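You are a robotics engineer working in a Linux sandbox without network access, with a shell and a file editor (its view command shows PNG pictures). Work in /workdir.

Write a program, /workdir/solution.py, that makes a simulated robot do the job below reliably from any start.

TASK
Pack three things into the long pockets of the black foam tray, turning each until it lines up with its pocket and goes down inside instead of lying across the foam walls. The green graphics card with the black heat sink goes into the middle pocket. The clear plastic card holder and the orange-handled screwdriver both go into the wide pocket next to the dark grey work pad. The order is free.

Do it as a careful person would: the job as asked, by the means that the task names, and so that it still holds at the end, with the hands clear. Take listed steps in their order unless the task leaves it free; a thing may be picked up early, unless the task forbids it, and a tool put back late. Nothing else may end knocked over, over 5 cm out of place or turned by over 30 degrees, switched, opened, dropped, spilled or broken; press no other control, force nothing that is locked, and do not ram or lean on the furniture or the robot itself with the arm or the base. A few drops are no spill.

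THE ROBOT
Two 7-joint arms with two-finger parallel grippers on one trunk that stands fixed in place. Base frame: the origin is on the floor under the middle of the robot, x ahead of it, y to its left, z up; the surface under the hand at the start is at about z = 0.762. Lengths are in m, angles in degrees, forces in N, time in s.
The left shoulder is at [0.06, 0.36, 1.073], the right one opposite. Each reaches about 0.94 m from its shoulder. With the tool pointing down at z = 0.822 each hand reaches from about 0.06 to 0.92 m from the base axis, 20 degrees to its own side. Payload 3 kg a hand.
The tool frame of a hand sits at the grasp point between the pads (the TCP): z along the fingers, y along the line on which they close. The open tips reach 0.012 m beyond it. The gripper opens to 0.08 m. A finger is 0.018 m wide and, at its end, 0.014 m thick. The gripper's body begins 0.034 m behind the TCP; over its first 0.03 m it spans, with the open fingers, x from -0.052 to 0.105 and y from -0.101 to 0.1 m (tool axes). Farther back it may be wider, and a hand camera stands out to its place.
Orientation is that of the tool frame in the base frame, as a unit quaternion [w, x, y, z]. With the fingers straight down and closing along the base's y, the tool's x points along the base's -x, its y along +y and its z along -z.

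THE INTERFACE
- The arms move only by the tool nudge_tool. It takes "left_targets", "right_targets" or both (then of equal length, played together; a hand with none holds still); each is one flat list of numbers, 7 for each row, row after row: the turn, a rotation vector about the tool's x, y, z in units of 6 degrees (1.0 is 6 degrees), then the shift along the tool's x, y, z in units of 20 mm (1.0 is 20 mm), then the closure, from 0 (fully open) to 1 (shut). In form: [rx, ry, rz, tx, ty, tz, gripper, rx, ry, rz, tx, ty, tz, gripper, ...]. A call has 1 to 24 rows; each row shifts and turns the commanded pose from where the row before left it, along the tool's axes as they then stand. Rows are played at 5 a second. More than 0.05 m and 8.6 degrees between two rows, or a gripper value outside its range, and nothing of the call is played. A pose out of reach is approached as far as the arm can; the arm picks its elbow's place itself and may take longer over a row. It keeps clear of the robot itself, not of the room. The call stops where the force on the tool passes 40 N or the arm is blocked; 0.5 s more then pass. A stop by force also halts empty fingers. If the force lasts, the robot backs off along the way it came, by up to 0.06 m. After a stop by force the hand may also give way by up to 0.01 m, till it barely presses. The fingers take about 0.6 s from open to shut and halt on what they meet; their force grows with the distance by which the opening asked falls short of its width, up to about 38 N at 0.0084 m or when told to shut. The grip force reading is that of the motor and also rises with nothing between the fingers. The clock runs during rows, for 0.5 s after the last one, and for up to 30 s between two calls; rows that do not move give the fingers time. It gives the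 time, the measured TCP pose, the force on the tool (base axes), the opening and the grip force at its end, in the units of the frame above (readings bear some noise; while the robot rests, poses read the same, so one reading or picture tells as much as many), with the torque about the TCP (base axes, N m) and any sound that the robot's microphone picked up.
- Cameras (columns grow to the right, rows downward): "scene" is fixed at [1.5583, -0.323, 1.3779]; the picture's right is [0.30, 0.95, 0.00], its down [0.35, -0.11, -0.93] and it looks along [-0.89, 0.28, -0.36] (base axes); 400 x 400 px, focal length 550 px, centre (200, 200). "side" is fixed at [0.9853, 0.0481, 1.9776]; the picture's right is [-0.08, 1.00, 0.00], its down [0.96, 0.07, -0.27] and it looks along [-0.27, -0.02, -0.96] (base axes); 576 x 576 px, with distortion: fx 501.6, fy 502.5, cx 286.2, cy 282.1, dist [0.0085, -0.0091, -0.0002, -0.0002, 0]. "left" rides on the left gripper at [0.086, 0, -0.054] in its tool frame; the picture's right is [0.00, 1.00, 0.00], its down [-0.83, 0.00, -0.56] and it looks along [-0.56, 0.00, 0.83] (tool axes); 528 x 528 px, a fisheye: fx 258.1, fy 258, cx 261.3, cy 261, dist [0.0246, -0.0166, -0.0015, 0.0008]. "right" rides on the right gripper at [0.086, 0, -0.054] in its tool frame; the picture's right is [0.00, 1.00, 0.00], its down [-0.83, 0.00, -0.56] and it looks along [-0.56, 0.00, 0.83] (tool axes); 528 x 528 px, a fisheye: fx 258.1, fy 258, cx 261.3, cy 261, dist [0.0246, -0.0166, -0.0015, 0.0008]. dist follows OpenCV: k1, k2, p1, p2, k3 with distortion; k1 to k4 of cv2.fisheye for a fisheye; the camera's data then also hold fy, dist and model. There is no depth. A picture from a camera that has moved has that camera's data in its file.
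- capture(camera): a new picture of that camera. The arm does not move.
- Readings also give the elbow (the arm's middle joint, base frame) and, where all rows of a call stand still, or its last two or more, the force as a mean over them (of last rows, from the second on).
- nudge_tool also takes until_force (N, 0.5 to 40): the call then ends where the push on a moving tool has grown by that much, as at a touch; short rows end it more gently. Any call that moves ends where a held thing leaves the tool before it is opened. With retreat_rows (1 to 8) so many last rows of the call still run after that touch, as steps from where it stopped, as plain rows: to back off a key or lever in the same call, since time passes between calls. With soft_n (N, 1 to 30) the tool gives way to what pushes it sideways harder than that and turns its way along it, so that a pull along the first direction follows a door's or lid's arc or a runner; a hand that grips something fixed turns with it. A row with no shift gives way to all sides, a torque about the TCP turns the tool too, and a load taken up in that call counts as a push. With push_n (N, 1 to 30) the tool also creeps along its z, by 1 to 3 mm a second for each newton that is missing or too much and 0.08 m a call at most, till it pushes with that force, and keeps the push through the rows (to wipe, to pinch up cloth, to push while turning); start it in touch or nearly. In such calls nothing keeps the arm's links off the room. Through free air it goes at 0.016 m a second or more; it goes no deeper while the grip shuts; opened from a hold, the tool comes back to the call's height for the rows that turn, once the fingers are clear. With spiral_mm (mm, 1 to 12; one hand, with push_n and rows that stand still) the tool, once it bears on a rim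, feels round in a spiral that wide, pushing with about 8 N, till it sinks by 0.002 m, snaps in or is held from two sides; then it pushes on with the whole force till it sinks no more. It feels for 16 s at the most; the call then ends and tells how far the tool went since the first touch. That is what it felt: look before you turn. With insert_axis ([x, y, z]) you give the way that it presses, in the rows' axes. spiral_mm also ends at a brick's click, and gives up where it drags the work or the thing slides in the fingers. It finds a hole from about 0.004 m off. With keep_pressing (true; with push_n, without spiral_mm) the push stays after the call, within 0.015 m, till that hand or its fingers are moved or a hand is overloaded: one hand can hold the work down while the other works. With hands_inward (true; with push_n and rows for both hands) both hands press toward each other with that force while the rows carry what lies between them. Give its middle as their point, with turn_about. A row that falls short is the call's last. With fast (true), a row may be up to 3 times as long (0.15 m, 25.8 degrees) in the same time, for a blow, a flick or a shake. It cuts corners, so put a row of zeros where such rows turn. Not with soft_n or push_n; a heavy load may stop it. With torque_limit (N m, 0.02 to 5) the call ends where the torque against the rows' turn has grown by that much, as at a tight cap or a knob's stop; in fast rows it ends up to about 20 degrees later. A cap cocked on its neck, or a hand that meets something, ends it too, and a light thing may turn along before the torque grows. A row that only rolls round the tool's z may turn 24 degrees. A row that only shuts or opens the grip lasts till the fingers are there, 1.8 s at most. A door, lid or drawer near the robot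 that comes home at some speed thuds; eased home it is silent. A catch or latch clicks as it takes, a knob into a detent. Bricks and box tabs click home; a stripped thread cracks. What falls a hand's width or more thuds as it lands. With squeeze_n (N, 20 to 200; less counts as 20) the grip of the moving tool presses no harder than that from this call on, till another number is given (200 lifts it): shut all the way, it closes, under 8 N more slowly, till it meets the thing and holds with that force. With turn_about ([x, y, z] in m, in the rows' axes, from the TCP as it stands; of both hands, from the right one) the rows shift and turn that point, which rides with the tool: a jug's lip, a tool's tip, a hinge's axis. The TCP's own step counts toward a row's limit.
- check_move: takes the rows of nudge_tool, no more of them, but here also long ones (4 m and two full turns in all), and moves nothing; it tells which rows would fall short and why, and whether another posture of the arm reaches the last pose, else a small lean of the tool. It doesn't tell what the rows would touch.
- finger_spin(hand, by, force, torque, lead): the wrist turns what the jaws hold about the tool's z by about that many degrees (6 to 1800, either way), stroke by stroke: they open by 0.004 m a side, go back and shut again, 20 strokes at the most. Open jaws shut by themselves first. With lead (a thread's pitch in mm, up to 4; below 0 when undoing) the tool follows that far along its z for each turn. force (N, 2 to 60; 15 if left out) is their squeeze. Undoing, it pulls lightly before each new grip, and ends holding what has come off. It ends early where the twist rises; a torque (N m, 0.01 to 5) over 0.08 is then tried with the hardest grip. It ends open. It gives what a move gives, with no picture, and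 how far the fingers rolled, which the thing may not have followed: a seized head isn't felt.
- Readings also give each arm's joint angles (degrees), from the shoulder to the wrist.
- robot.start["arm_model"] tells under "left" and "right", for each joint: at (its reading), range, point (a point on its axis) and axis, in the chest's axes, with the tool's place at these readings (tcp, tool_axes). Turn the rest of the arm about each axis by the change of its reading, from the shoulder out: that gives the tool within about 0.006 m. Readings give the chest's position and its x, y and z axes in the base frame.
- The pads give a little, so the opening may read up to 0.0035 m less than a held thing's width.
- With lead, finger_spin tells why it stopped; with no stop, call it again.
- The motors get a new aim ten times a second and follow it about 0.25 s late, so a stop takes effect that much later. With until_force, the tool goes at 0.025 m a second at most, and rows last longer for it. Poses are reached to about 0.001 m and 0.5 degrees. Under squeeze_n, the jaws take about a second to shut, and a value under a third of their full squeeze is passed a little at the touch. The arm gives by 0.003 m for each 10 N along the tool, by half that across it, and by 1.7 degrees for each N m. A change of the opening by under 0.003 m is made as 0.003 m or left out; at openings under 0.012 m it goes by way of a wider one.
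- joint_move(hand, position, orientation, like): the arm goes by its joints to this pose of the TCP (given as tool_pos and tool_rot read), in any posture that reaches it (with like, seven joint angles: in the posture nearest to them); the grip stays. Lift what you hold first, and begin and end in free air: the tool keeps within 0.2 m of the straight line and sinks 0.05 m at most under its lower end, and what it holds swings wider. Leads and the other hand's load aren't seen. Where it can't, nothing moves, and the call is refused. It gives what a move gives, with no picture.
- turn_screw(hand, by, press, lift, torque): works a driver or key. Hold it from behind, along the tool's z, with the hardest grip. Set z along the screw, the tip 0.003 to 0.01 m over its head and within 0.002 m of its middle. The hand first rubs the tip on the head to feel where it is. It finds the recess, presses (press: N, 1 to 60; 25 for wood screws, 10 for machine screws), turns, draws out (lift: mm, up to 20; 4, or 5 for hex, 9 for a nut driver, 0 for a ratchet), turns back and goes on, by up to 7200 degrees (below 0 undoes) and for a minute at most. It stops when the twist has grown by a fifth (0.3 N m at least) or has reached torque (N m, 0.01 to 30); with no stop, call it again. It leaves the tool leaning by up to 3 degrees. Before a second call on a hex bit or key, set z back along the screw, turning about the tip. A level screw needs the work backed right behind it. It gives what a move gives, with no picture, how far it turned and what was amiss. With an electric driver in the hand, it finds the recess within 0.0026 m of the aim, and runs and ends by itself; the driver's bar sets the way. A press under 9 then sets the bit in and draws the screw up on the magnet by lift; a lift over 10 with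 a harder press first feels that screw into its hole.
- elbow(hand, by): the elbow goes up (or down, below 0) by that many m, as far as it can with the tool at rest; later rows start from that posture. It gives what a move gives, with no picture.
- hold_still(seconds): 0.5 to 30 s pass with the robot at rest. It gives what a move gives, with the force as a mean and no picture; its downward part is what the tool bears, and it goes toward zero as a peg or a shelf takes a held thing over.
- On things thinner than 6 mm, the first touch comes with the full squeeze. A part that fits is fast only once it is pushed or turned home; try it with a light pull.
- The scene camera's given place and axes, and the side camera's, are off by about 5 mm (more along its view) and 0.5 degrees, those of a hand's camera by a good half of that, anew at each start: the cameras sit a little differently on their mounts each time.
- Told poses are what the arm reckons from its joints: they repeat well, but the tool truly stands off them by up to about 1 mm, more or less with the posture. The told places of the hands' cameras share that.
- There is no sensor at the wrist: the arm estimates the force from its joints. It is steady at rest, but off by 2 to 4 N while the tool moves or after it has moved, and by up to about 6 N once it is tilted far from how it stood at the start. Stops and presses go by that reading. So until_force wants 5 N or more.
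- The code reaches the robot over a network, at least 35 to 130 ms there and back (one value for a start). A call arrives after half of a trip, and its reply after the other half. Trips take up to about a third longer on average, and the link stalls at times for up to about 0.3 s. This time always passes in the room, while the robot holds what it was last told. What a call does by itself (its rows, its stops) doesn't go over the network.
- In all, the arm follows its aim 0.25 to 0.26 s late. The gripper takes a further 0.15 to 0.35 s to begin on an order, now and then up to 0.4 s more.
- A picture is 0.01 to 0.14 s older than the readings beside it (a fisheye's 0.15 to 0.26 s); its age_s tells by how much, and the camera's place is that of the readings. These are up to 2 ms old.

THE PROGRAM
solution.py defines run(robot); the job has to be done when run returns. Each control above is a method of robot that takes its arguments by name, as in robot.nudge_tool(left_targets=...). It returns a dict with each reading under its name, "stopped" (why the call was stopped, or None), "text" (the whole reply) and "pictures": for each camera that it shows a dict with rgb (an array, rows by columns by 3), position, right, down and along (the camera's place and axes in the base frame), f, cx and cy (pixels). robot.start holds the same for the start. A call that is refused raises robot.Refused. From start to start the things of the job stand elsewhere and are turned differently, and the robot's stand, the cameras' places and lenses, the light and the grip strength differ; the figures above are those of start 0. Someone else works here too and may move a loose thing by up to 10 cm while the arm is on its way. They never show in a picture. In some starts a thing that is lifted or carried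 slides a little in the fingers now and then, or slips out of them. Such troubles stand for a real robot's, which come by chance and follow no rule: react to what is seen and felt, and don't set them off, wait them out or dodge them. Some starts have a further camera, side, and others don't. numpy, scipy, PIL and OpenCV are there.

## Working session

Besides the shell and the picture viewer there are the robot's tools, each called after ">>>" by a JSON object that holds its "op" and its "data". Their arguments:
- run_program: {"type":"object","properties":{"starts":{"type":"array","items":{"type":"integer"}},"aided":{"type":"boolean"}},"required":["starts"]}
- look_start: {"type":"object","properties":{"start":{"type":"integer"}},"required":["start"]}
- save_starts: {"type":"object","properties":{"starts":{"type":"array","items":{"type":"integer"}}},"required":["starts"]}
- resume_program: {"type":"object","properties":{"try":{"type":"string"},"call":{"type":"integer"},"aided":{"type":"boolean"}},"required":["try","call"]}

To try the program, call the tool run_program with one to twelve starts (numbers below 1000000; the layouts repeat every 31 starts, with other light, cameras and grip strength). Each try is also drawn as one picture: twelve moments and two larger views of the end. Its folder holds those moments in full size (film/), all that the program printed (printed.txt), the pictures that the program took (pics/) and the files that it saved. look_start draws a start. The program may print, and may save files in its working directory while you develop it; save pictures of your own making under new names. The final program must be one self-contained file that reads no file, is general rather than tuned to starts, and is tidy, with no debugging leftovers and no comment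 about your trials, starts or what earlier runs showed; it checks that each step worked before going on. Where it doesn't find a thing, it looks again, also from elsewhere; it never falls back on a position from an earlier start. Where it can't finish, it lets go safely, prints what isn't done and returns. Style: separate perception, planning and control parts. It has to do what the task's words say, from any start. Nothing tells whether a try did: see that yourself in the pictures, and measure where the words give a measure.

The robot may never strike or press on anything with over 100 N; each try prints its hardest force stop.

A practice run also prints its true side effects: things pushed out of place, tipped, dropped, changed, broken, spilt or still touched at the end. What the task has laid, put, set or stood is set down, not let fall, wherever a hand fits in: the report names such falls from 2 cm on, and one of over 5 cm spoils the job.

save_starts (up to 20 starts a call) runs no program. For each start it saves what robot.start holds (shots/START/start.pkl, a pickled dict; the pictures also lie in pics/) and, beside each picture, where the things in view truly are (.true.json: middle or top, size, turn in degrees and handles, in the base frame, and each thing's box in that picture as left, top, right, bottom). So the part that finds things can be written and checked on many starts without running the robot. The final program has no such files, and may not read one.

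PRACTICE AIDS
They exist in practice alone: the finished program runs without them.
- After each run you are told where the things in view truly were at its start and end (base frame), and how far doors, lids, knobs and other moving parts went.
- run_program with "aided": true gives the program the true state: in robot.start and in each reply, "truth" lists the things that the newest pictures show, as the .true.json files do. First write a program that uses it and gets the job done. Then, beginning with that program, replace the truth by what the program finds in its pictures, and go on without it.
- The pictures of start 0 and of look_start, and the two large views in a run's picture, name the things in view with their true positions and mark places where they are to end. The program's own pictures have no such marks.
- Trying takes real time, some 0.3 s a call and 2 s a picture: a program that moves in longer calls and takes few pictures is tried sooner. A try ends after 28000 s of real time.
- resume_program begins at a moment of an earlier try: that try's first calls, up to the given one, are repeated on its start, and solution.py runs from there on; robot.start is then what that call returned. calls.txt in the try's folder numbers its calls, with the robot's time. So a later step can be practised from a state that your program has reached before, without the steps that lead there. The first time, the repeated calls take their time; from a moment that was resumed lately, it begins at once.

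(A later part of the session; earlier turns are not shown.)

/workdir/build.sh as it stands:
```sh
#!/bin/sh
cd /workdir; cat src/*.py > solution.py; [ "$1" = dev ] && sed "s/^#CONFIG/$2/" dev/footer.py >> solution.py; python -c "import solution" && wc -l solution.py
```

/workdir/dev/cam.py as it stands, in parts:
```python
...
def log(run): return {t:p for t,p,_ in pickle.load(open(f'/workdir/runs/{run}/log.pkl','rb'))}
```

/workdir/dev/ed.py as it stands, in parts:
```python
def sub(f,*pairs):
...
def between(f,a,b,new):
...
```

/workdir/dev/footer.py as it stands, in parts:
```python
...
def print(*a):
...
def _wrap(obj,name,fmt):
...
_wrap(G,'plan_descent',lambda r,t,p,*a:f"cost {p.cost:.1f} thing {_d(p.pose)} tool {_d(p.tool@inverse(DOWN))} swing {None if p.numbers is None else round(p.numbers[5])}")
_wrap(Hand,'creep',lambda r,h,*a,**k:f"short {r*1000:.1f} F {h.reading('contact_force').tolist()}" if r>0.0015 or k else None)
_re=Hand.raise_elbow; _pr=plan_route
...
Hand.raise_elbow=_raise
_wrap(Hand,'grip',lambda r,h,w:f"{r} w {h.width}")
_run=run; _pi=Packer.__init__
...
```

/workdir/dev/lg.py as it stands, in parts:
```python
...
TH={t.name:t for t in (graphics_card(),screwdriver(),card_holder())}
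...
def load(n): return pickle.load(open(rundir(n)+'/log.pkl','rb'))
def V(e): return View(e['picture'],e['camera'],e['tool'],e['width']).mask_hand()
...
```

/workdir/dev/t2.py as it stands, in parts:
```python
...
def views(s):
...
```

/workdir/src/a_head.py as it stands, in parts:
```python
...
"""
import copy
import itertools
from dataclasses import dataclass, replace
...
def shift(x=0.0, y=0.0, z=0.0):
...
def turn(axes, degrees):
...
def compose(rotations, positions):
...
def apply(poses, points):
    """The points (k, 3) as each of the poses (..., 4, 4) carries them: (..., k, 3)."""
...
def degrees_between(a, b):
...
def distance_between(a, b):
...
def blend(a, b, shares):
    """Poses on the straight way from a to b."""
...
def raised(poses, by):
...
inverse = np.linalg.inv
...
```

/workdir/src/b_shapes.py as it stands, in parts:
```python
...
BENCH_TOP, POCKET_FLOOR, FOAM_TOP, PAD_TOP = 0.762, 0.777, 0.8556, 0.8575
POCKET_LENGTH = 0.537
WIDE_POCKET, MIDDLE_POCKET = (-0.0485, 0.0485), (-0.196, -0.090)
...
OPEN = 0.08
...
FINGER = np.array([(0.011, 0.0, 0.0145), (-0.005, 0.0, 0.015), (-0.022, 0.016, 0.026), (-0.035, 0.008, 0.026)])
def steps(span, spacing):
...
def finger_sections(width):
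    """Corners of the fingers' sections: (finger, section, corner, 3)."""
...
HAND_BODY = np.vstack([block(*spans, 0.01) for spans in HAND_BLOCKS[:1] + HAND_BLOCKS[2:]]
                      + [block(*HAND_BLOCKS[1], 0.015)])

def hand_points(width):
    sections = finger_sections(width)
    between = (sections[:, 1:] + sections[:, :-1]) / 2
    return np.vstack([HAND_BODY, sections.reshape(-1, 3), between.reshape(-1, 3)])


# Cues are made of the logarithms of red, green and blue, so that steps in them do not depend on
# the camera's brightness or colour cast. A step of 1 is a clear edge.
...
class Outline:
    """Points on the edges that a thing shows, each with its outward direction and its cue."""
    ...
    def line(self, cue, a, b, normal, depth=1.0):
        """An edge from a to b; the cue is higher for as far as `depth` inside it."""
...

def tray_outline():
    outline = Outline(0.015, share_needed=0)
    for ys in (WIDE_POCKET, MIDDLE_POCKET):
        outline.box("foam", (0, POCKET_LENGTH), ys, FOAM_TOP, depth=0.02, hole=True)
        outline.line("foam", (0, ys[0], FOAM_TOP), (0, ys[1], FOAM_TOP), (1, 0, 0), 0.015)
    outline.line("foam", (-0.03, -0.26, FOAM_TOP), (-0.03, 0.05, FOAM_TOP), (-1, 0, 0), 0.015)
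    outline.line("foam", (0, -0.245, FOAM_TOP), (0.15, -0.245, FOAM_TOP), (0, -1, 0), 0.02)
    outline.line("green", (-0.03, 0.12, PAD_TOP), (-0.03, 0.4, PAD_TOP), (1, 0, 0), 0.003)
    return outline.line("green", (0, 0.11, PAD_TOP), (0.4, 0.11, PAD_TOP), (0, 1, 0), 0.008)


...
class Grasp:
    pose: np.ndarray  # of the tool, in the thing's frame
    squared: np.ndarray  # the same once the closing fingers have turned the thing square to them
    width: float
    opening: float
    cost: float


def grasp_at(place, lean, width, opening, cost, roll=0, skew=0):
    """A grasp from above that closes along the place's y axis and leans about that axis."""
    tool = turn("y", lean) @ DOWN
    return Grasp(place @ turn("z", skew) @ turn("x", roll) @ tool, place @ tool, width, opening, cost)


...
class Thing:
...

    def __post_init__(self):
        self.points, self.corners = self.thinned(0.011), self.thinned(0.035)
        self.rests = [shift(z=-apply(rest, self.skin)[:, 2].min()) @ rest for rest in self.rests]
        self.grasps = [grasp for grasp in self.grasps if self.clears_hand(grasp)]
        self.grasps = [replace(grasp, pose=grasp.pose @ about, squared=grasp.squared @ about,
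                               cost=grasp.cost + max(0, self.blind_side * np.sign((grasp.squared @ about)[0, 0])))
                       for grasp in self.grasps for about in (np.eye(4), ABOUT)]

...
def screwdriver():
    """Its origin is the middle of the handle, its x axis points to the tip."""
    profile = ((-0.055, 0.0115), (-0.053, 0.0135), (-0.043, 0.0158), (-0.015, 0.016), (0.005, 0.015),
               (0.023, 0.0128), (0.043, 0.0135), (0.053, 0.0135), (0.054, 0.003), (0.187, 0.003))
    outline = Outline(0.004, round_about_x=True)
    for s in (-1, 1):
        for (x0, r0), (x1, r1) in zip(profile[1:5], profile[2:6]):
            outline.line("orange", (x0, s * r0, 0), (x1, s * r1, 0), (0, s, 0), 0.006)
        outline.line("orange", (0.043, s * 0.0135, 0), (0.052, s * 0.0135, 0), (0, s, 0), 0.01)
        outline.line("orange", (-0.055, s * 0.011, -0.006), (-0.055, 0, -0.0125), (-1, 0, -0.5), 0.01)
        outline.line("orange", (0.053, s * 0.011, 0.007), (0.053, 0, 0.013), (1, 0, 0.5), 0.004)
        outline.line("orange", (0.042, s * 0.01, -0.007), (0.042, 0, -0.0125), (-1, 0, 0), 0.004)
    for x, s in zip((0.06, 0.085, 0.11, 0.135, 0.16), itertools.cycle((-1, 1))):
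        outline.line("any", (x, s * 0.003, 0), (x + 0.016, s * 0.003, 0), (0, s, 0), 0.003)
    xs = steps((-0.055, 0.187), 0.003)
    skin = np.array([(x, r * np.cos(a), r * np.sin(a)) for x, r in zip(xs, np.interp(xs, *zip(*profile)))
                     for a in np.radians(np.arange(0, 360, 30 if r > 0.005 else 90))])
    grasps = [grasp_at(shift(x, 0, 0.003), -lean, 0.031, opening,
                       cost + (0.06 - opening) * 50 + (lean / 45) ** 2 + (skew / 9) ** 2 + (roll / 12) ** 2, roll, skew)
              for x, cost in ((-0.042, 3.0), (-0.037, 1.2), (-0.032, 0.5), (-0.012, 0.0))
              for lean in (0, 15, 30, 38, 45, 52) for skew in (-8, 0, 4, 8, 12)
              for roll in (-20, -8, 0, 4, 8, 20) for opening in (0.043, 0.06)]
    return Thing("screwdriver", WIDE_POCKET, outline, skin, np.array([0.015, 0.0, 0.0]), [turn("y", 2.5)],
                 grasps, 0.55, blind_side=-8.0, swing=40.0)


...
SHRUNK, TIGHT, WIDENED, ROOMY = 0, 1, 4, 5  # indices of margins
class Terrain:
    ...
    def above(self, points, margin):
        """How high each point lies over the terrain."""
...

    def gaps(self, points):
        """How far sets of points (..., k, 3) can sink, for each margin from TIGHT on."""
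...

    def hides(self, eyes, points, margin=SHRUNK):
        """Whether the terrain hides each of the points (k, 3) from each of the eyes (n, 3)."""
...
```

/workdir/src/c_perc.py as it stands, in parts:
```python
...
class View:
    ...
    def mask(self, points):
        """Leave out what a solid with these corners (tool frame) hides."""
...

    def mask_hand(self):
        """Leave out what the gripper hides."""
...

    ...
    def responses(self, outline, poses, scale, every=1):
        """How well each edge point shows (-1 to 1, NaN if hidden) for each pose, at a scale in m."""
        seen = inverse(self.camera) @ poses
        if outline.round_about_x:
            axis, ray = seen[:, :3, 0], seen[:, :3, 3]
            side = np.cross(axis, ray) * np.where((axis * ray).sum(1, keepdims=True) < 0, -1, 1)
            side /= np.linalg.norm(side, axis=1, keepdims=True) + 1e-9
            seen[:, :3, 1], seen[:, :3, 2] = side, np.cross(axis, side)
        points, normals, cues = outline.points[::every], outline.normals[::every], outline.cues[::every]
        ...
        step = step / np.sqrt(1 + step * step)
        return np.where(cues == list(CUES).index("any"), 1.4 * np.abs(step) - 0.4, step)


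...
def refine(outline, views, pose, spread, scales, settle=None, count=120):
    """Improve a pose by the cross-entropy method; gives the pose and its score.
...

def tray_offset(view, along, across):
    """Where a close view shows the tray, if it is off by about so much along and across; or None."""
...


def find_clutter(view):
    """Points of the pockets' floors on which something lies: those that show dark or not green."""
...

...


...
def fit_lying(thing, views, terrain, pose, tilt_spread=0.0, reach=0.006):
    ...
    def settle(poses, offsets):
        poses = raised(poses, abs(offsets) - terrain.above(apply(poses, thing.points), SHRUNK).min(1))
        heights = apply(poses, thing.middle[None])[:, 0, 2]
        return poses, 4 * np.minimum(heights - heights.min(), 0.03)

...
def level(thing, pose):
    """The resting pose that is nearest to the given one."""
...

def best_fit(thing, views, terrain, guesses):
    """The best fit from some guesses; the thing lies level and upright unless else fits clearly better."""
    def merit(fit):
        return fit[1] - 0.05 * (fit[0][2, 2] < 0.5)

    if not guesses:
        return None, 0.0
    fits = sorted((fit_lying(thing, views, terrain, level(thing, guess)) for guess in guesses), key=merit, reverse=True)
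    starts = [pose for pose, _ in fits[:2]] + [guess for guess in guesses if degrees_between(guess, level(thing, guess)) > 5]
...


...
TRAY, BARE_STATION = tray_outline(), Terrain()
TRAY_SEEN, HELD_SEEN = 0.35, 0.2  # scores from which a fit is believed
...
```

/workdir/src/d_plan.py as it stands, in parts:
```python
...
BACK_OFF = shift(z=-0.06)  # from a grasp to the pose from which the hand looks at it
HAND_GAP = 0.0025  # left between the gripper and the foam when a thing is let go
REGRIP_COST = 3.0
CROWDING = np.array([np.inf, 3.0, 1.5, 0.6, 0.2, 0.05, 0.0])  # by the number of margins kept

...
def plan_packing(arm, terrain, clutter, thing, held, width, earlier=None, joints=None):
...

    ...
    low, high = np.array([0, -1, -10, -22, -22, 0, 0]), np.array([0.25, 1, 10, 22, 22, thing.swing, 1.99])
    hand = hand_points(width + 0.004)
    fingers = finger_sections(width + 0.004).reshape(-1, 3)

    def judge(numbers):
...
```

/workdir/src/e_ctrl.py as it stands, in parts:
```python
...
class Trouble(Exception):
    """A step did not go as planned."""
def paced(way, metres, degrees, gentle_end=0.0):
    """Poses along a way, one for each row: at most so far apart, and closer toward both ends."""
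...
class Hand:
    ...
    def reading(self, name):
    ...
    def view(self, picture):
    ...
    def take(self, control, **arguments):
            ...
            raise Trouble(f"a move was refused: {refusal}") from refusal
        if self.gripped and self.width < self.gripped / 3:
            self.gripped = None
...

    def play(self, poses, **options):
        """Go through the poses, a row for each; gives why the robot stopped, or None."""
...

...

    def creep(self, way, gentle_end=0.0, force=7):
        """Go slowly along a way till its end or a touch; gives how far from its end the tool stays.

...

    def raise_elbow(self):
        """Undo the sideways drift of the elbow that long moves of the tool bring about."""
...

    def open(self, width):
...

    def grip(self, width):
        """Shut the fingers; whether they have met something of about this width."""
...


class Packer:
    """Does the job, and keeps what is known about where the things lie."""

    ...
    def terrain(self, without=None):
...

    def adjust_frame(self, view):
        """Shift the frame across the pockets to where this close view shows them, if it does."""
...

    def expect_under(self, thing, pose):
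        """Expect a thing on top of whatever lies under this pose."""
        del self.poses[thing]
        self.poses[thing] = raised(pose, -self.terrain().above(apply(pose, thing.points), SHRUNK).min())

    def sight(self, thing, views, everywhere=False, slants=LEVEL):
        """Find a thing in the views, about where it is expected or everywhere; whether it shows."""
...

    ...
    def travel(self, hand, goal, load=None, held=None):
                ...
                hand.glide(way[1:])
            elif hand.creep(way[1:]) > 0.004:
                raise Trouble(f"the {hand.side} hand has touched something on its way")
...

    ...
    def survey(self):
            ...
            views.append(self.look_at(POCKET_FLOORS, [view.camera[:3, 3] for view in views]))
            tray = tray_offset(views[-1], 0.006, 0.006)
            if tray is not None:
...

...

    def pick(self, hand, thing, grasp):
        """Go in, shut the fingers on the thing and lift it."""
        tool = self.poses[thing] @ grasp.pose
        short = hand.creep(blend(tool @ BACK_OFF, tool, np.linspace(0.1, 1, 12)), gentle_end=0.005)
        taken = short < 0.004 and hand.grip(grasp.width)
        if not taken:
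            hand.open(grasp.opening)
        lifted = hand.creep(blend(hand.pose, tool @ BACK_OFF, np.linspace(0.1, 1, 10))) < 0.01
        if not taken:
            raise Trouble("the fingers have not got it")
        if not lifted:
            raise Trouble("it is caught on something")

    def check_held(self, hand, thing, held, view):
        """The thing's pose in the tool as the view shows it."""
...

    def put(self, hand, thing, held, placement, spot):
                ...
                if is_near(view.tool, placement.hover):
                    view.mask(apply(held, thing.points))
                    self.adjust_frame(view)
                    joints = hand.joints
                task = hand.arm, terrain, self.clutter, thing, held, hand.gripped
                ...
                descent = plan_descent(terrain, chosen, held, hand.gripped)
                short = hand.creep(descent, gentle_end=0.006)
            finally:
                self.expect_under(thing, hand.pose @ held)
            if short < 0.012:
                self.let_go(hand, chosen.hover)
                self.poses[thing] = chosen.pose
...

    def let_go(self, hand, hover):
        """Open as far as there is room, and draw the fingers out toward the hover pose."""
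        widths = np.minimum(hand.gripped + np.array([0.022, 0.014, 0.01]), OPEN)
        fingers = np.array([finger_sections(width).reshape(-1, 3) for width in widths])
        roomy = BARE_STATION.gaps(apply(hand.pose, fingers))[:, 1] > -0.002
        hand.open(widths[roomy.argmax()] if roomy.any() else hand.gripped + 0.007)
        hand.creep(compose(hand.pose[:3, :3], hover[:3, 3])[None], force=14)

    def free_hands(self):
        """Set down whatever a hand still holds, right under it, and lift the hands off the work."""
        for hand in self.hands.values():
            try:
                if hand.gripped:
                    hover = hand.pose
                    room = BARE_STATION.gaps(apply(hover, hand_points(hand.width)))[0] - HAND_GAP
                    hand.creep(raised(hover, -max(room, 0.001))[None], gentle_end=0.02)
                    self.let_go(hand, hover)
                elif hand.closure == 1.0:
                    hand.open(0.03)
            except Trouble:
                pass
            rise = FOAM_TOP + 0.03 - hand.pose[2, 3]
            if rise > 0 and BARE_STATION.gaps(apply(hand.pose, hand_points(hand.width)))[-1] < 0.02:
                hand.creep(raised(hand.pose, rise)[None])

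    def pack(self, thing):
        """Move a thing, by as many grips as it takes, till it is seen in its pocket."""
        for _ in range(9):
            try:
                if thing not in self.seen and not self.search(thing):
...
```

View /workdir/dev/m.png

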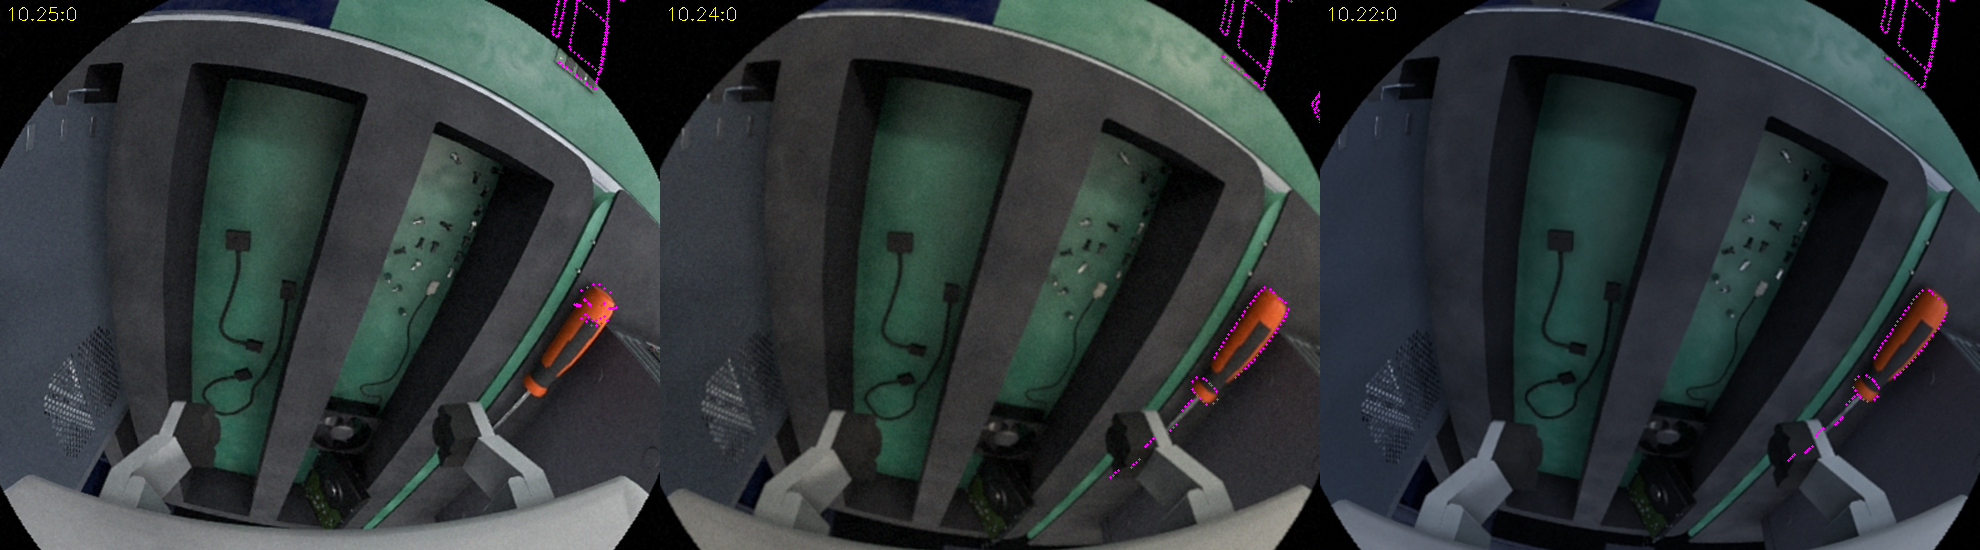

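```bash
cd /workdir/dev; python - <<'E'
from ed import *
# ---- shapes
between('src/b_shapes.py','def hand_points(width):','# Cues are made','''def finger_points(width):
    """The corners of the fingers' sections, and points all along their outer edges."""
    zs = np.linspace(FINGER[0, 0], FINGER[2, 0], 14)
    outer = width / 2 + np.interp(-zs, -FINGER[:, 0], FINGER[:, 2])
    return np.vstack([finger_sections(width).reshape(-1, 3)]
                     + [np.c_[np.full(len(zs), x), side * outer, zs] for x in (-0.009, 0.009) for side in (-1, 1)])


def hand_points(width):
    return np.vstack([HAND_BODY, finger_points(width)])


''')
sub('src/b_shapes.py',
("def grasp_at(place, lean, width, opening, cost, roll=0, skew=0):","def grasp_at(place, lean, width, opening, cost, roll=0, skew=0, aside=0.0):"),
("""Grasp(place @ turn("z", skew)""","""Grasp(place @ shift(y=aside) @ turn("z", skew)"""),
("the same once the closing fingers have turned the thing square to them","the same once the closing fingers have centred the thing and turned it square"),
("""                       cost + (0.06 - opening) * 50 + (lean / 45) ** 2 + (skew / 9) ** 2 + (roll / 12) ** 2, roll, skew)""",
 """                       cost + tightness + (lean / 45) ** 2 + (skew / 9) ** 2 + (roll / 12) ** 2, roll, skew, aside)"""),
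("""              for roll in (-20, -8, 0, 4, 8, 20) for opening in (0.043, 0.06)]""",
 """              for roll in (-20, -8, 0, 4, 8, 14, 20)
              for opening, aside, tightness in ((0.06, 0.0, 0.0), (0.043, 0.0, 0.85), (0.043, -0.003, 3.0))]"""),
("""def tray_outline():""","""def rims_outline(xs):
    \"\"\"A stretch of the long rims of both pockets.\"\"\"
    outline = Outline(0.004)
    for y, inward in zip(WIDE_POCKET + MIDDLE_POCKET, itertools.cycle((1, -1))):
        outline.line("foam", (xs[0], y, FOAM_TOP), (xs[1], y, FOAM_TOP), (0, inward, 0), 0.02)
    return outline


def tray_outline():"""))
# ---- perception
sub('src/c_perc.py',
("""            side /= np.linalg.norm(side, axis=1, keepdims=True) + 1e-9
""","""            across = np.linalg.norm(side, axis=1, keepdims=True) + 1e-9
            side, weight = side / across, np.minimum(1, 1.8 * across / np.linalg.norm(ray, axis=1, keepdims=True))
"""),
("""        seen = inverse(self.camera) @ poses
""","""        seen, weight = inverse(self.camera) @ poses, 1.0
"""),
("""        return np.where(cues == list""","""        return weight * np.where(cues == list"""),
("""    def mask_hand(self):""","""    def mask_held(self, points):
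        \"\"\"Leave out what a long thing with these points (tool frame, in order along it) hides.\"\"\"
        for part in np.array_split(points, 10):
            self.mask(part)

    def mask_hand(self):"""))
between('src/c_perc.py','def tray_offset','def find_clutter','''def tray_offset(view):
    """Where a close view shows the tray, which is known to some millimetres; or None."""
    pose, score = refine(TRAY, [view], np.eye(4), (0.006, 0.006, 0, 0, 0, 0.6), (0.009, 0.0033, 0.0012))
    return pose if score > TRAY_SEEN else None


def rims_offset(view):
    """How far aside a view from just above a pocket shows its rims to lie; 0 if it does not tell."""
    eye = view.camera[:3, 3]
    rims = rims_outline(np.clip(eye[0] + np.array([-0.12, 0.12]), 0.005, POCKET_LENGTH))
    offsets = steps((-0.007, 0.007), 0.00025)
    responses = view.responses(rims, compose(np.eye(3), offsets[:, None] * (0, 1, 0)), 0.0012)
    shown = np.isfinite(responses).all(0)
    if shown.sum() < 12:
        return 0.0
    scores = np.average(responses[:, shown], 1, 1 / ((rims.points[shown] - eye) ** 2).sum(1) ** 2)
    return np.average(offsets, weights=np.maximum(0, scores - 0.8 * scores.max())) if scores.max() > TRAY_SEEN else 0.0


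''')
between('src/c_perc.py','def best_fit','    if not guesses','''def best_fit(thing, views, terrain, guesses):
    """The best fit from some guesses; the thing lies level and upright unless else fits clearly better."""
    def merit(fit):
        poses = np.array([fit[0], terrain.lay(thing, level(thing, fit[0]))])
        height, level_height = apply(poses, thing.middle[None])[:, 0, 2]
        return fit[1] - 0.05 * (fit[0][2, 2] < 0.5) - np.clip(8 * (height - level_height), 0, 0.2)

''')
sub('src/c_perc.py',
("""        poses = raised(poses, abs(offsets) - terrain.above(apply(poses, thing.points), SHRUNK).min(1))
""","""        poses = raised(terrain.lay(thing, poses), abs(offsets))
"""))
sub('src/b_shapes.py',
("""    def gaps(self, points):""","""    def lay(self, thing, poses):
        \"\"\"The poses, raised or lowered till the thing just touches the terrain.\"\"\"
        return raised(poses, -self.above(apply(poses, thing.points), SHRUNK).min(-1))

    def gaps(self, points):"""),
("""    def __post_init__(self):
""","""    def __post_init__(self):
        self.skin = self.skin[np.argsort(self.skin[:, 0])]
"""))
# ---- planning
sub('src/d_plan.py',
("""    hand = hand_points(width + 0.004)
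    fingers = finger_sections(width + 0.004).reshape(-1, 3)
""","""    hand = hand_points(width + LEAST_RELEASE + 0.004)
    fingers = finger_sections(width + 0.004).reshape(-1, 3)
"""),
("REGRIP_COST = 3.0\n","LEAST_RELEASE = 0.006  # by so much the fingers open at least to let go\nREGRIP_COST = 3.0\n"))
# ---- control
between('src/e_ctrl.py','        if self.gripped and self.width <','    def play(','''        if self.gripped and self.width < 0.8 * self.gripped:
            self.gripped = None
            raise Trouble("it has slipped")
        return self.readings["stopped"]

''')
between('src/e_ctrl.py','    def creep(','    def raise_elbow','''    def creep(self, way, slack=0.004, gentle_end=0.0, force=7):
        """Go slowly along a way till its end or a touch; whether the tool has come within `slack` of the end.

        A stop short of that is tried once more, since the force reading is a rough one."""
        for _ in range(2):
            stopped = self.play(paced(np.vstack([self.pose[None], way]), 0.005, 2, gentle_end), until_force=force)
            if distance_between(self.pose, way[-1]) < slack:
                return True
            if not stopped or "blocked" in stopped:
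                break
            passed = np.argmin(distance_between(self.pose, way) + degrees_between(self.pose, way) / 400)
            way = way[min(len(way) - 1, passed + 1):]
        return False

    def back_out(self, goal):
        """Draw the empty fingers out to a pose, narrowing them if they bind."""
        for force in (12, 18, 25):
            if self.creep(goal[None], slack=0.01, force=force):
                return
            self.open(max(self.width - 0.004, 0.013))
        raise Trouble(f"the {self.side} hand is stuck")

''')
between('src/e_ctrl.py','    def grip(self','class Packer','''    def shut(self):
        """Shut the fingers; gives the width of what they hold, or None."""
        self.gripped, self.closure = None, 1.0
        self.play(self.pose[None])
        self.gripped = self.width if self.width > 0.001 else None
        return self.gripped


''')
between('src/e_ctrl.py','    def adjust_frame','    def sight(self','''    def expect_under(self, thing, pose):
        """Expect a thing on top of whatever lies under this pose."""
        del self.poses[thing]
        self.poses[thing] = self.terrain().lay(thing, pose)

''')
between('src/e_ctrl.py','    def pick(self','    def check_held','''    def pick(self, hand, thing, grasp):
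        """Go in, shut the fingers on the thing and lift it."""
        tool = self.poses[thing] @ grasp.pose
        there = hand.creep(blend(tool @ BACK_OFF, tool, np.linspace(0.1, 1, 12)), gentle_end=0.005)
        if not (there and hand.shut() and abs(hand.gripped - grasp.width) < 0.006):
            hand.open(grasp.opening)
            hand.back_out(tool @ BACK_OFF)
            raise Trouble("the fingers have not got it")
        if not hand.creep(blend(hand.pose, tool @ BACK_OFF, np.linspace(0.1, 1, 10)), slack=0.01, force=12):
            raise Trouble("it is caught on something")

''')
between('src/e_ctrl.py','    def let_go(self','    def pack(self','''    def let_go(self, hand, hover):
        """Open as far as there is room, and draw the fingers out toward the hover pose."""
        widths = np.minimum(hand.gripped + np.array([0.022, 0.016, 0.012, 0.009]), OPEN)
        fingers = np.array([finger_points(width + 0.006) for width in widths])
        roomy = BARE_STATION.gaps(apply(hand.pose, fingers))[:, 0] > -0.003
        hand.open(widths[roomy.argmax()] if roomy.any() else hand.gripped + LEAST_RELEASE)
        hand.back_out(compose(hand.pose[:3, :3], hover[:3, 3]))

    def set_down(self, hand):
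        """Lower what a hand holds till it meets something or the gripper nearly does, and let go."""
        hover = hand.pose
        room = BARE_STATION.gaps(apply(hover, hand_points(hand.width + LEAST_RELEASE)))[0] - HAND_GAP
        hand.creep(raised(hover, -max(room, 0.001))[None], slack=0.02, gentle_end=0.02)
        self.let_go(hand, hover)

    def free_hands(self):
        """Set down whatever a hand still holds, right under it, and lift the hands off the work."""
        for hand in self.hands.values():
            with contextlib.suppress(Trouble):
                if hand.closure == 1.0 and hand.shut():
                    self.set_down(hand)
            with contextlib.suppress(Trouble):
                rise = FOAM_TOP + 0.03 - hand.pose[2, 3]
                if rise > 0.01 and BARE_STATION.gaps(apply(hand.pose, hand_points(hand.width)))[-1] < 0.02:
                    hand.back_out(raised(hand.pose, rise))
                if hand.closure == 1.0 and not hand.gripped:
                    hand.open(0.03)

''')
sub('src/a_head.py',("import copy\n","import contextlib\nimport copy\n"))
sub('src/e_ctrl.py',
("""                    view.mask(apply(held, thing.points))
                    self.adjust_frame(view)
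""","""                    view.mask_held(apply(held, thing.skin))
                    hand.arm.frame = shift(y=-rims_offset(view)) @ hand.arm.frame
"""),
("short = hand.creep(descent, gentle_end=0.006)","down = hand.creep(descent, slack=0.012, gentle_end=0.006)"),
("            if short < 0.012:\n","            if down:\n"),
("elif hand.creep(way[1:]) > 0.004:","elif not hand.creep(way[1:]):"),
("tray_offset(views[-1], 0.006, 0.006)","tray_offset(views[-1])"))
sub('dev/footer.py',
("""_wrap(Hand,'creep',lambda r,h,*a,**k:f"short {r*1000:.1f} F {h.reading('contact_force').tolist()}" if r>0.0015 or k else None)""",
 """_wrap(Hand,'creep',lambda r,h,w,**k:f"{r} short {distance_between(h.pose,w[-1])*1000:.1f} F {h.reading('contact_force').tolist()} w {h.width}" if distance_between(h.pose,w[-1])>0.002 or 'gentle_end' in k else None)
_wrap(G,'rims_offset',lambda r,v:f'{r*1000:.1f}')"""),
("""_wrap(Hand,'grip',lambda r,h,w:f"{r} w {h.width}")""","""_wrap(Hand,'shut',lambda r,h:f"w {h.width}")"""))
E
cd ..; ./build.sh dev; cd dev; python f1.py | cut -c1-170; cat > g3.py <<'E'
from lg import *
out=[]
for d in sorted(glob.glob('/workdir/runs/0*/log.pkl')):
    s=int(d.split('start')[1].split('/')[0])
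    if int(d.split('/')[3][:3])<9: continue
    L=pickle.load(open(d,'rb'))
    for i,e in enumerate(L):
        c=e['tool'][:3,3]
        if 'held' not in e or not(0<c[0]<.35 and -.25<c[1]<.05) or c[2]>.96: continue
        v=V(e); v.mask_held(apply(e['held'][1],TH[e['held'][0]].skin)); o=rims_offset(v)
        # the free view after the release, from about the same place
        f=L[i+1] if i+1<len(L) and 'held' not in L[i+1] and distance_between(L[i+1]['tool'],e['tool'])<.03 else None
        o2=np.nan
        if f: 
            fix=e['frame']@inverse(f['frame']); o2=rims_offset(V(dict(f,camera=fix@f['camera'],tool=fix@f['tool'])))
        out.append((e['held'][0][:6],round(o*1000,1),round(o2*1000,1)))
for n in ('graphi','screwd','card h'): print(n,[(float(a),float(b)) for m,a,b in out if m==n])
E
python g3.py
```

```text
1620 solution.py
(np.float64(-0.63), np.float64(-0.45)) [5, 24, 25] ['9.0r', '8.9r', '11.0r', '8.0r', '8.0r', '8.9r'] [-32.   0.   3.] ypr[174.4  43.3 -19.4] 0.043
(np.float64(-0.63), np.float64(-0.4)) [18, 30] ['7.4r', '6.4r', '7.6r', '5.1r', '5.6r', '7.1r'] [-37.   0.   3.] ypr[169.3  36.7 -17.6] 0.043
(np.float64(-0.63), np.float64(0.0)) [0] ['5.3l', '5.5l', '8.0l', '6.1l', '8.5l', '5.3l'] [-37.   0.   3.] ypr[-169.1   15.    -4.1] 0.06
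(np.float64(-0.58), np.float64(-0.45)) [1, 6, 9, 15, 16, 20, 23, 28, 29] ['7.1r', '6.6r', '5.8r', '8.0r', '8.8r', '6.2r'] [-32.   0.   3.] ypr[169.3  36.7 -17.6] 0.043
(np.float64(-0.58), np.float64(-0.4)) [4, 8, 11, 13, 19, 26] ['5.8r', '4.9r', '7.0r', '5.6r', '5.3r', '5.7r'] [-37.   0.   3.] ypr[-176.   52.    0.] 0.043
(np.float64(-0.58), np.float64(-0.35)) [7, 14, 17, 21] ['6.1r', '5.3r', '6.1r', '4.9r', '5.1r', '5.0r'] [-37.   0.   3.] ypr[176.9  37.9  -5.1] 0.043
(np.float64(-0.53), np.float64(-0.45)) [2, 3, 12, 22] ['5.9r', '6.2r', '5.8r', '7.7r', '8.0r', '6.1r'] [-32.   0.   3.] ypr[176.1  44.4 -11.2] 0.043
(np.float64(-0.53), np.float64(-0.4)) [10, 27] ['5.3r', '4.8r', '7.1r', '7.1r', '4.3r', '6.7r'] [-42.   0.   3.] ypr[-168.   15.    0.] 0.06
graphi [(1.8, nan), (-0.4, nan), (-2.0, nan), (2.2, nan), (-1.2, -1.1), (3.1, nan), (2.4, 2.1), (1.8, 1.7), (-1.0, -1.2), (0.3, 0.5), (1.6, 1.3), (-0.7, -0.4), (1.7, 1.0), (2.0, 1.3), (-2.3, nan), (0.9, 1.2)]
screwd [(2.4, 2.5), (0.5, 0.4), (-1.6, -1.7), (0.8, 0.7), (-0.2, -0.7), (3.3, 3.6), (2.7, 2.8), (2.3, 2.4), (-0.5, -0.7), (0.9, 1.1), (1.7, 1.6), (0.1, 0.0), (1.7, 1.8), (1.9, 2.1), (2.1, 1.6)]
card h [(-2.1, -2.0), (0.6, 0.4), (0.0, 0.0), (0.0, -0.7), (-1.4, nan), (0.0, nan), (-1.1, -1.2), (-0.5, -0.5), (-0.4, -0.2), (-0.2, -0.5), (-1.5, 0.0), (0.2, 0.0), (0.0, -3.5), (-3.6, -3.3), (-0.1, -0.4)]
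```

>>> {"op": "run_program", "data": {"starts": [24,25,22,26,27,28,29,30], "aided": true}}

```text
start 24: the program ran to its end; ended at 893 s after 358 calls; force stops 0; side effects: none; picture: runs/011_start24/film.png
truly, at the start (base frame, m): graphics card middle [0.689, 0.092, 0.77], turned -135.0 degrees; foam tray cable pocket top [0.852, -0.423, 0.777], turned -135.0 degrees; cross screwdriver middle [0.975, -0.164, 0.871], turned -47.0 degrees; foam tray screw pocket top [0.953, -0.322, 0.777], turned -135.0 degrees; clear card holder middle [0.801, 0.216, 0.784], turned 21.0 degrees; side panel middle [0.705, -0.464, 0.935], turned 45.0 degrees
truly, at the end (base frame, m): graphics card middle [0.718, -0.293, 0.788], turned 139.0 degrees; foam tray cable pocket top [0.852, -0.423, 0.777], turned -135.0 degrees; cross screwdriver middle [0.975, -0.164, 0.871], turned -47.0 degrees; foam tray screw pocket top [0.953, -0.322, 0.777], turned -135.0 degrees; clear card holder middle [0.821, -0.197, 0.807], turned 43.0 degrees; side panel middle [0.705, -0.464, 0.935], turned 45.0 degrees
truly, parts that move: fan rotor turns from 0 (shut) to 360 (open) degrees: -0 at the start, -0 to -0 on the way, -0 at the end; processor fan rotor turns from 0 (shut) to 360 (open) degrees: -0 at the start, -0 to -0 on the way, -0 at the end; power supply fan rotor turns from 0 (shut) to 360 (open) degrees: 0 at the start, 0 to 0 on the way, 0 at the end
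Trouble with the screwdriver: the fingers have not got it.
Trouble with the screwdriver: the fingers have not got it.
Trouble with the screwdriver: the fingers have not got it.
Trouble with the screwdriver: the fingers have not got it.
Trouble with the screwdriver: the fingers have not got it.
Trouble with the screwdriver: the fingers have not got it.
Trouble with the screwdriver: the fingers have not got it.
Trouble with the screwdriver: the fingers have not got it.
Trouble with the screwdriver: the fingers have not got it.
   stop c132: in row 14 (left hand): the held thing left the tool; the commanded pose  F [-1.2, 0.1, -0.5] w 0.0 z 0.8571
Trouble with the card holder: it has slipped.
Trouble with the screwdriver: no hand can take it as it lies.
Trouble with the screwdriver: the fingers have not got it.
Trouble with the screwdriver: the fingers have not got it.
Trouble with the screwdriver: the fingers have not got it.
Trouble with the screwdriver: the fingers have not got it.
Trouble with the screwdriver: the fingers have not got it.
Trouble with the screwdriver: the fingers have not got it.
Trouble with the screwdriver: the fingers have not got it.
Trouble with the screwdriver: the fingers have not got it.
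Trouble with the screwdriver: the fingers have not got it.
Trouble with the screwdriver: the fingers have not got it.
Trouble with the screwdriver: the fingers have not got it.
Trouble with the screwdriver: the fingers have not got it.
Trouble with the screwdriver: the fingers have not got it.
Trouble with the screwdriver: the fingers have not got it.
Trouble with the screwdriver: the fingers have not got it.
Trouble with the screwdriver: the fingers have not got it.
Trouble with the screwdriver: the fingers have not got it.
Not packed: screwdriver.
time 892.5 calls 358 cpu 173

start 25: the program ran to its end; ended at 922 s after 357 calls; force stops 0; side effects: none; picture: runs/011_start25/film.png
truly, at the start (base frame, m): graphics card middle [0.689, 0.092, 0.77], turned -135.0 degrees; foam tray cable pocket top [0.852, -0.423, 0.777], turned -135.0 degrees; cross screwdriver middle [0.975, -0.164, 0.871], turned -47.0 degrees; foam tray screw pocket top [0.953, -0.322, 0.777], turned -135.0 degrees; clear card holder middle [0.766, 0.239, 0.784], turned -131.0 degrees; side panel middle [0.705, -0.464, 0.935], turned 45.0 degrees; wide drive power plug middle [0.749, -0.341, 0.78], turned 52.0 degrees
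truly, at the end (base frame, m): graphics card middle [0.719, -0.293, 0.788], turned 134.0 degrees; foam tray cable pocket top [0.852, -0.423, 0.777], turned -135.0 degrees; cross screwdriver middle [0.975, -0.164, 0.871], turned -47.0 degrees; foam tray screw pocket top [0.953, -0.322, 0.777], turned -135.0 degrees; clear card holder middle [0.843, -0.208, 0.806], turned -133.0 degrees; side panel middle [0.705, -0.464, 0.935], turned 45.0 degrees
truly, parts that move: fan rotor turns from 0 (shut) to 360 (open) degrees: -0 at the start, -0 to -0 on the way, -0 at the end; processor fan rotor turns from 0 (shut) to 360 (open) degrees: -0 at the start, -0 to -0 on the way, -0 at the end; power supply fan rotor turns from 0 (shut) to 360 (open) degrees: 0 at the start, 0 to 0 on the way, 0 at the end
Trouble with the screwdriver: the fingers have not got it.
Trouble with the screwdriver: the fingers have not got it.
Trouble with the screwdriver: the fingers have not got it.
Trouble with the screwdriver: the fingers have not got it.
Trouble with the screwdriver: the fingers have not got it.
Trouble with the screwdriver: the fingers have not got it.
Trouble with the screwdriver: the fingers have not got it.
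Trouble with the screwdriver: the fingers have not got it.
Trouble with the screwdriver: the fingers have not got it.
Trouble with the screwdriver: the fingers have not got it.
Trouble with the screwdriver: the fingers have not got it.
Trouble with the screwdriver: the fingers have not got it.
Trouble with the screwdriver: the fingers have not got it.
Trouble with the screwdriver: the fingers have not got it.
Trouble with the screwdriver: the fingers have not got it.
Trouble with the screwdriver: the fingers have not got it.
Trouble with the screwdriver: the fingers have not got it.
Trouble with the screwdriver: the fingers have not got it.
Trouble with the screwdriver: the fingers have not got it.
Trouble with the screwdriver: the fingers have not got it.
Trouble with the screwdriver: the fingers have not got it.
Trouble with the screwdriver: the fingers have not got it.
Trouble with the screwdriver: the fingers have not got it.
Trouble with the screwdriver: the fingers have not got it.
Trouble with the screwdriver: the fingers have not got it.
Trouble with the screwdriver: the fingers have not got it.
Trouble with the screwdriver: the fingers have not got it.
Not packed: screwdriver.
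time 921.7 calls 357 cpu 173

start 22: the program ran to its end; ended at 338 s after 139 calls; force stops 0; side effects: none; picture: runs/011_start22/film.png
truly, at the start (base frame, m): graphics card middle [0.618, 0.163, 0.77], turned -135.0 degrees; foam tray cable pocket top [0.781, -0.352, 0.777], turned -135.0 degrees; cross screwdriver middle [0.904, -0.093, 0.871], turned -47.0 degrees; foam tray screw pocket top [0.883, -0.251, 0.777], turned -135.0 degrees; clear card holder middle [0.845, 0.292, 0.784], turned 26.0 degrees; side panel middle [0.634, -0.393, 0.935], turned 45.0 degrees; card slot cover middle [0.93, 0.054, 0.921], turned -132.0 degrees; wide drive power plug middle [0.678, -0.271, 0.78], turned 52.0 degrees
truly, at the end (base frame, m): graphics card middle [0.645, -0.227, 0.788], turned 134.0 degrees; foam tray cable pocket top [0.781, -0.352, 0.777], turned -135.0 degrees; cross screwdriver middle [0.795, -0.162, 0.789], turned -44.0 degrees; foam tray screw pocket top [0.883, -0.251, 0.777], turned -135.0 degrees; clear card holder middle [0.851, -0.207, 0.81], turned -139.0 degrees; side panel middle [0.634, -0.393, 0.935], turned 45.0 degrees
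truly, parts that move: fan rotor turns from 0 (shut) to 360 (open) degrees: -0 at the start, -0 to -0 on the way, -0 at the end; processor fan rotor turns from 0 (shut) to 360 (open) degrees: -0 at the start, -0 to -0 on the way, -0 at the end; power supply fan rotor turns from 0 (shut) to 360 (open) degrees: 0 at the start, 0 to 0 on the way, 0 at the end
   stop c76: in row 11 (right hand): the held thing left the tool; the commanded pose F [-1.8, 1.6, -0.7] w 0.0 z 0.9137
Trouble with the card holder: it has slipped.
   stop c109: in row 4 (right hand): the held thing left the tool; the commanded pose  F [-1.4, 1.2, -2.1] w 0.0 z 0.9129
Trouble with the card holder: it has slipped.
All three things are packed.
time 338.4 calls 139 cpu 67

start 26: the program ran to its end; ended at 236 s after 93 calls; force stops 0; side effects: none; picture: runs/011_start26/film.png
truly, at the start (base frame, m): graphics card middle [0.618, 0.092, 0.77], turned -135.0 degrees; foam tray cable pocket top [0.781, -0.423, 0.777], turned -135.0 degrees; cross screwdriver middle [0.904, -0.164, 0.871], turned -47.0 degrees; foam tray screw pocket top [0.883, -0.322, 0.777], turned -135.0 degrees; clear card holder middle [0.853, 0.196, 0.784], turned 30.0 degrees; side panel middle [0.634, -0.464, 0.935], turned 45.0 degrees; wide drive power plug middle [0.678, -0.341, 0.78], turned 52.0 degrees; card slot cover middle [0.93, -0.017, 0.921], turned -132.0 degrees
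truly, at the end (base frame, m): graphics card middle [0.648, -0.294, 0.788], turned 135.0 degrees; foam tray cable pocket top [0.781, -0.423, 0.777], turned -135.0 degrees; cross screwdriver middle [0.809, -0.211, 0.791], turned -42.0 degrees; foam tray screw pocket top [0.883, -0.322, 0.777], turned -135.0 degrees; clear card holder middle [0.81, -0.254, 0.805], turned 48.0 degrees; side panel middle [0.634, -0.464, 0.935], turned 45.0 degrees
truly, parts that move: fan rotor turns from 0 (shut) to 360 (open) degrees: -0 at the start, -0 to -0 on the way, -0 at the end; processor fan rotor turns from 0 (shut) to 360 (open) degrees: -0 at the start, -0 to -0 on the way, -0 at the end; power supply fan rotor turns from 0 (shut) to 360 (open) degrees: 0 at the start, 0 to 0 on the way, 0 at the end
All three things are packed.
time 235.9 calls 93 cpu 48

start 27: the program ran to its end; ended at 212 s after 84 calls; force stops 0; side effects: none; picture: runs/011_start27/film.png
truly, at the start (base frame, m): graphics card middle [0.583, 0.128, 0.77], turned -135.0 degrees; foam tray cable pocket top [0.746, -0.388, 0.777], turned -135.0 degrees; cross screwdriver middle [0.869, -0.128, 0.871], turned -47.0 degrees; foam tray screw pocket top [0.847, -0.286, 0.777], turned -135.0 degrees; clear card holder middle [0.734, 0.331, 0.784], turned 49.0 degrees; side panel middle [0.599, -0.429, 0.935], turned 45.0 degrees; card slot cover middle [0.894, 0.019, 0.921], turned -132.0 degrees; wide drive power plug middle [0.643, -0.306, 0.78], turned 52.0 degrees; power supply fan rotor middle [1.055, 0.185, 0.963], turned to 0.0 degrees (shut 0.0, open 360.0); data plug middle [0.708, -0.294, 0.78], turned 50.0 degrees; drive power cable middle [0.694, -0.354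, 0.779]
truly, at the end (base frame, m): graphics card middle [0.607, -0.262, 0.788], turned 134.0 degrees; foam tray cable pocket top [0.746, -0.388, 0.777], turned -135.0 degrees; cross screwdriver middle [0.737, -0.195, 0.788], turned 146.0 degrees; foam tray screw pocket top [0.847, -0.286, 0.777], turned -135.0 degrees; clear card holder middle [0.702, -0.155, 0.814], turned -133.0 degrees; side panel middle [0.599, -0.429, 0.935], turned 45.0 degrees
truly, parts that move: power supply fan rotor turns from 0 (shut) to 360 (open) degrees: 0 at the start, 0 to 0 on the way, 0 at the end; fan rotor turns from 0 (shut) to 360 (open) degrees: -0 at the start, -0 to -0 on the way, -0 at the end; processor fan rotor turns from 0 (shut) to 360 (open) degrees: -0 at the start, -0 to -0 on the way, -0 at the end
All three things are packed.
time 211.8 calls 84 cpu 43

start 28: the program ran to its end; ended at 407 s after 162 calls; force stops 0; side effects: none; picture: runs/011_start28/film.png
truly, at the start (base frame, m): graphics card middle [0.654, 0.128, 0.77], turned -135.0 degrees; foam tray cable pocket top [0.816, -0.388, 0.777], turned -135.0 degrees; cross screwdriver middle [0.94, -0.129, 0.871], turned -47.0 degrees; foam tray screw pocket top [0.918, -0.286, 0.777], turned -135.0 degrees; clear card holder middle [0.817, 0.195, 0.784], turned -12.0 degrees; side panel middle [0.67, -0.429, 0.935], turned 45.0 degrees
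truly, at the end (base frame, m): graphics card middle [0.675, -0.262, 0.787], turned 135.0 degrees; foam tray cable pocket top [0.816, -0.388, 0.777], turned -135.0 degrees; cross screwdriver middle [0.835, -0.184, 0.79], turned -35.0 degrees; foam tray screw pocket top [0.918, -0.286, 0.777], turned -135.0 degrees; clear card holder middle [0.867, -0.243, 0.806], turned -134.0 degrees; side panel middle [0.67, -0.429, 0.935], turned 45.0 degrees
truly, parts that move: fan rotor turns from 0 (shut) to 360 (open) degrees: -0 at the start, -0 to -0 on the way, -0 at the end; processor fan rotor turns from 0 (shut) to 360 (open) degrees: -0 at the start, -0 to -0 on the way, -0 at the end
Trouble with the screwdriver: the fingers have not got it.
Trouble with the screwdriver: the fingers have not got it.
Trouble with the screwdriver: the fingers have not got it.
Trouble with the screwdriver: the fingers have not got it.
Trouble with the screwdriver: the fingers have not got it.
   stop c135: in row 13 (right hand): the held thing left the tool; the commanded pose F [0.0, 0.1, -1.9] w 0.0 z 0.8546
Trouble with the card holder: it has slipped.
All three things are packed.
time 406.9 calls 162 cpu 83

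start 29: the program ran to its end; ended at 296 s after 119 calls; force stops 0; side effects: none; picture: runs/011_start29/film.png
truly, at the start (base frame, m): graphics card middle [0.654, 0.128, 0.77], turned -135.0 degrees; foam tray cable pocket top [0.816, -0.388, 0.777], turned -135.0 degrees; cross screwdriver middle [0.94, -0.128, 0.871], turned -47.0 degrees; foam tray screw pocket top [0.918, -0.286, 0.777], turned -135.0 degrees; clear card holder middle [0.782, 0.182, 0.784], turned 65.0 degrees; side panel middle [0.67, -0.429, 0.935], turned 45.0 degrees; wide drive power plug middle [0.713, -0.306, 0.78], turned 52.0 degrees; drive power cable middle [0.765, -0.354, 0.779]; data plug middle [0.779, -0.294, 0.78], turned 50.0 degrees; narrow supply plug middle [0.817, -0.363, 0.78], turned -46.0 degrees
truly, at the end (base frame, m): graphics card middle [0.679, -0.26, 0.788], turned 134.0 degrees; foam tray cable pocket top [0.816, -0.388, 0.777], turned -135.0 degrees; cross screwdriver middle [0.856, -0.172, 0.793], turned -41.0 degrees; foam tray screw pocket top [0.918, -0.286, 0.777], turned -135.0 degrees; clear card holder middle [0.819, -0.194, 0.807], turned 46.0 degrees; side panel middle [0.67, -0.429, 0.935], turned 45.0 degrees
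truly, parts that move: fan rotor turns from 0 (shut) to 360 (open) degrees: -0 at the start, -0 to -0 on the way, -0 at the end; processor fan rotor turns from 0 (shut) to 360 (open) degrees: -0 at the start, -0 to -0 on the way, -0 at the end; power supply fan rotor turns from 0 (shut) to 360 (open) degrees: 0 at the start, 0 to 0 on the way, 0 at the end
Trouble with the screwdriver: the fingers have not got it.
Trouble with the screwdriver: the fingers have not got it.
All three things are packed.
time 295.5 calls 119 cpu 57

start 30: the program ran to its end; ended at 232 s after 93 calls; force stops 0; side effects: none; picture: runs/011_start30/film.png
truly, at the start (base frame, m): graphics card middle [0.654, 0.057, 0.77], turned -135.0 degrees; foam tray cable pocket top [0.816, -0.459, 0.777], turned -135.0 degrees; cross screwdriver middle [0.94, -0.199, 0.871], turned -47.0 degrees; foam tray screw pocket top [0.918, -0.357, 0.777], turned -135.0 degrees; clear card holder middle [0.748, 0.18, 0.784], turned 3.0 degrees; side panel middle [0.67, -0.499, 0.935], turned 45.0 degrees; card slot cover middle [0.965, -0.052, 0.921], turned -132.0 degrees
truly, at the end (base frame, m): graphics card middle [0.685, -0.329, 0.788], turned 136.0 degrees; foam tray cable pocket top [0.816, -0.459, 0.777], turned -135.0 degrees; cross screwdriver middle [0.852, -0.279, 0.788], turned -36.0 degrees; foam tray screw pocket top [0.918, -0.357, 0.777], turned -135.0 degrees; clear card holder middle [0.889, -0.338, 0.805], turned -134.0 degrees; side panel middle [0.67, -0.499, 0.935], turned 45.0 degrees
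truly, parts that move: fan rotor turns from 0 (shut) to 360 (open) degrees: -0 at the start, -0 to -0 on the way, -0 at the end; processor fan rotor turns from 0 (shut) to 360 (open) degrees: -0 at the start, -0 to -0 on the way, -0 at the end; power supply fan rotor turns from 0 (shut) to 360 (open) degrees: 0 at the start, 0 to 0 on the way, 0 at the end
All three things are packed.
time 231.8 calls 93 cpu 43
```

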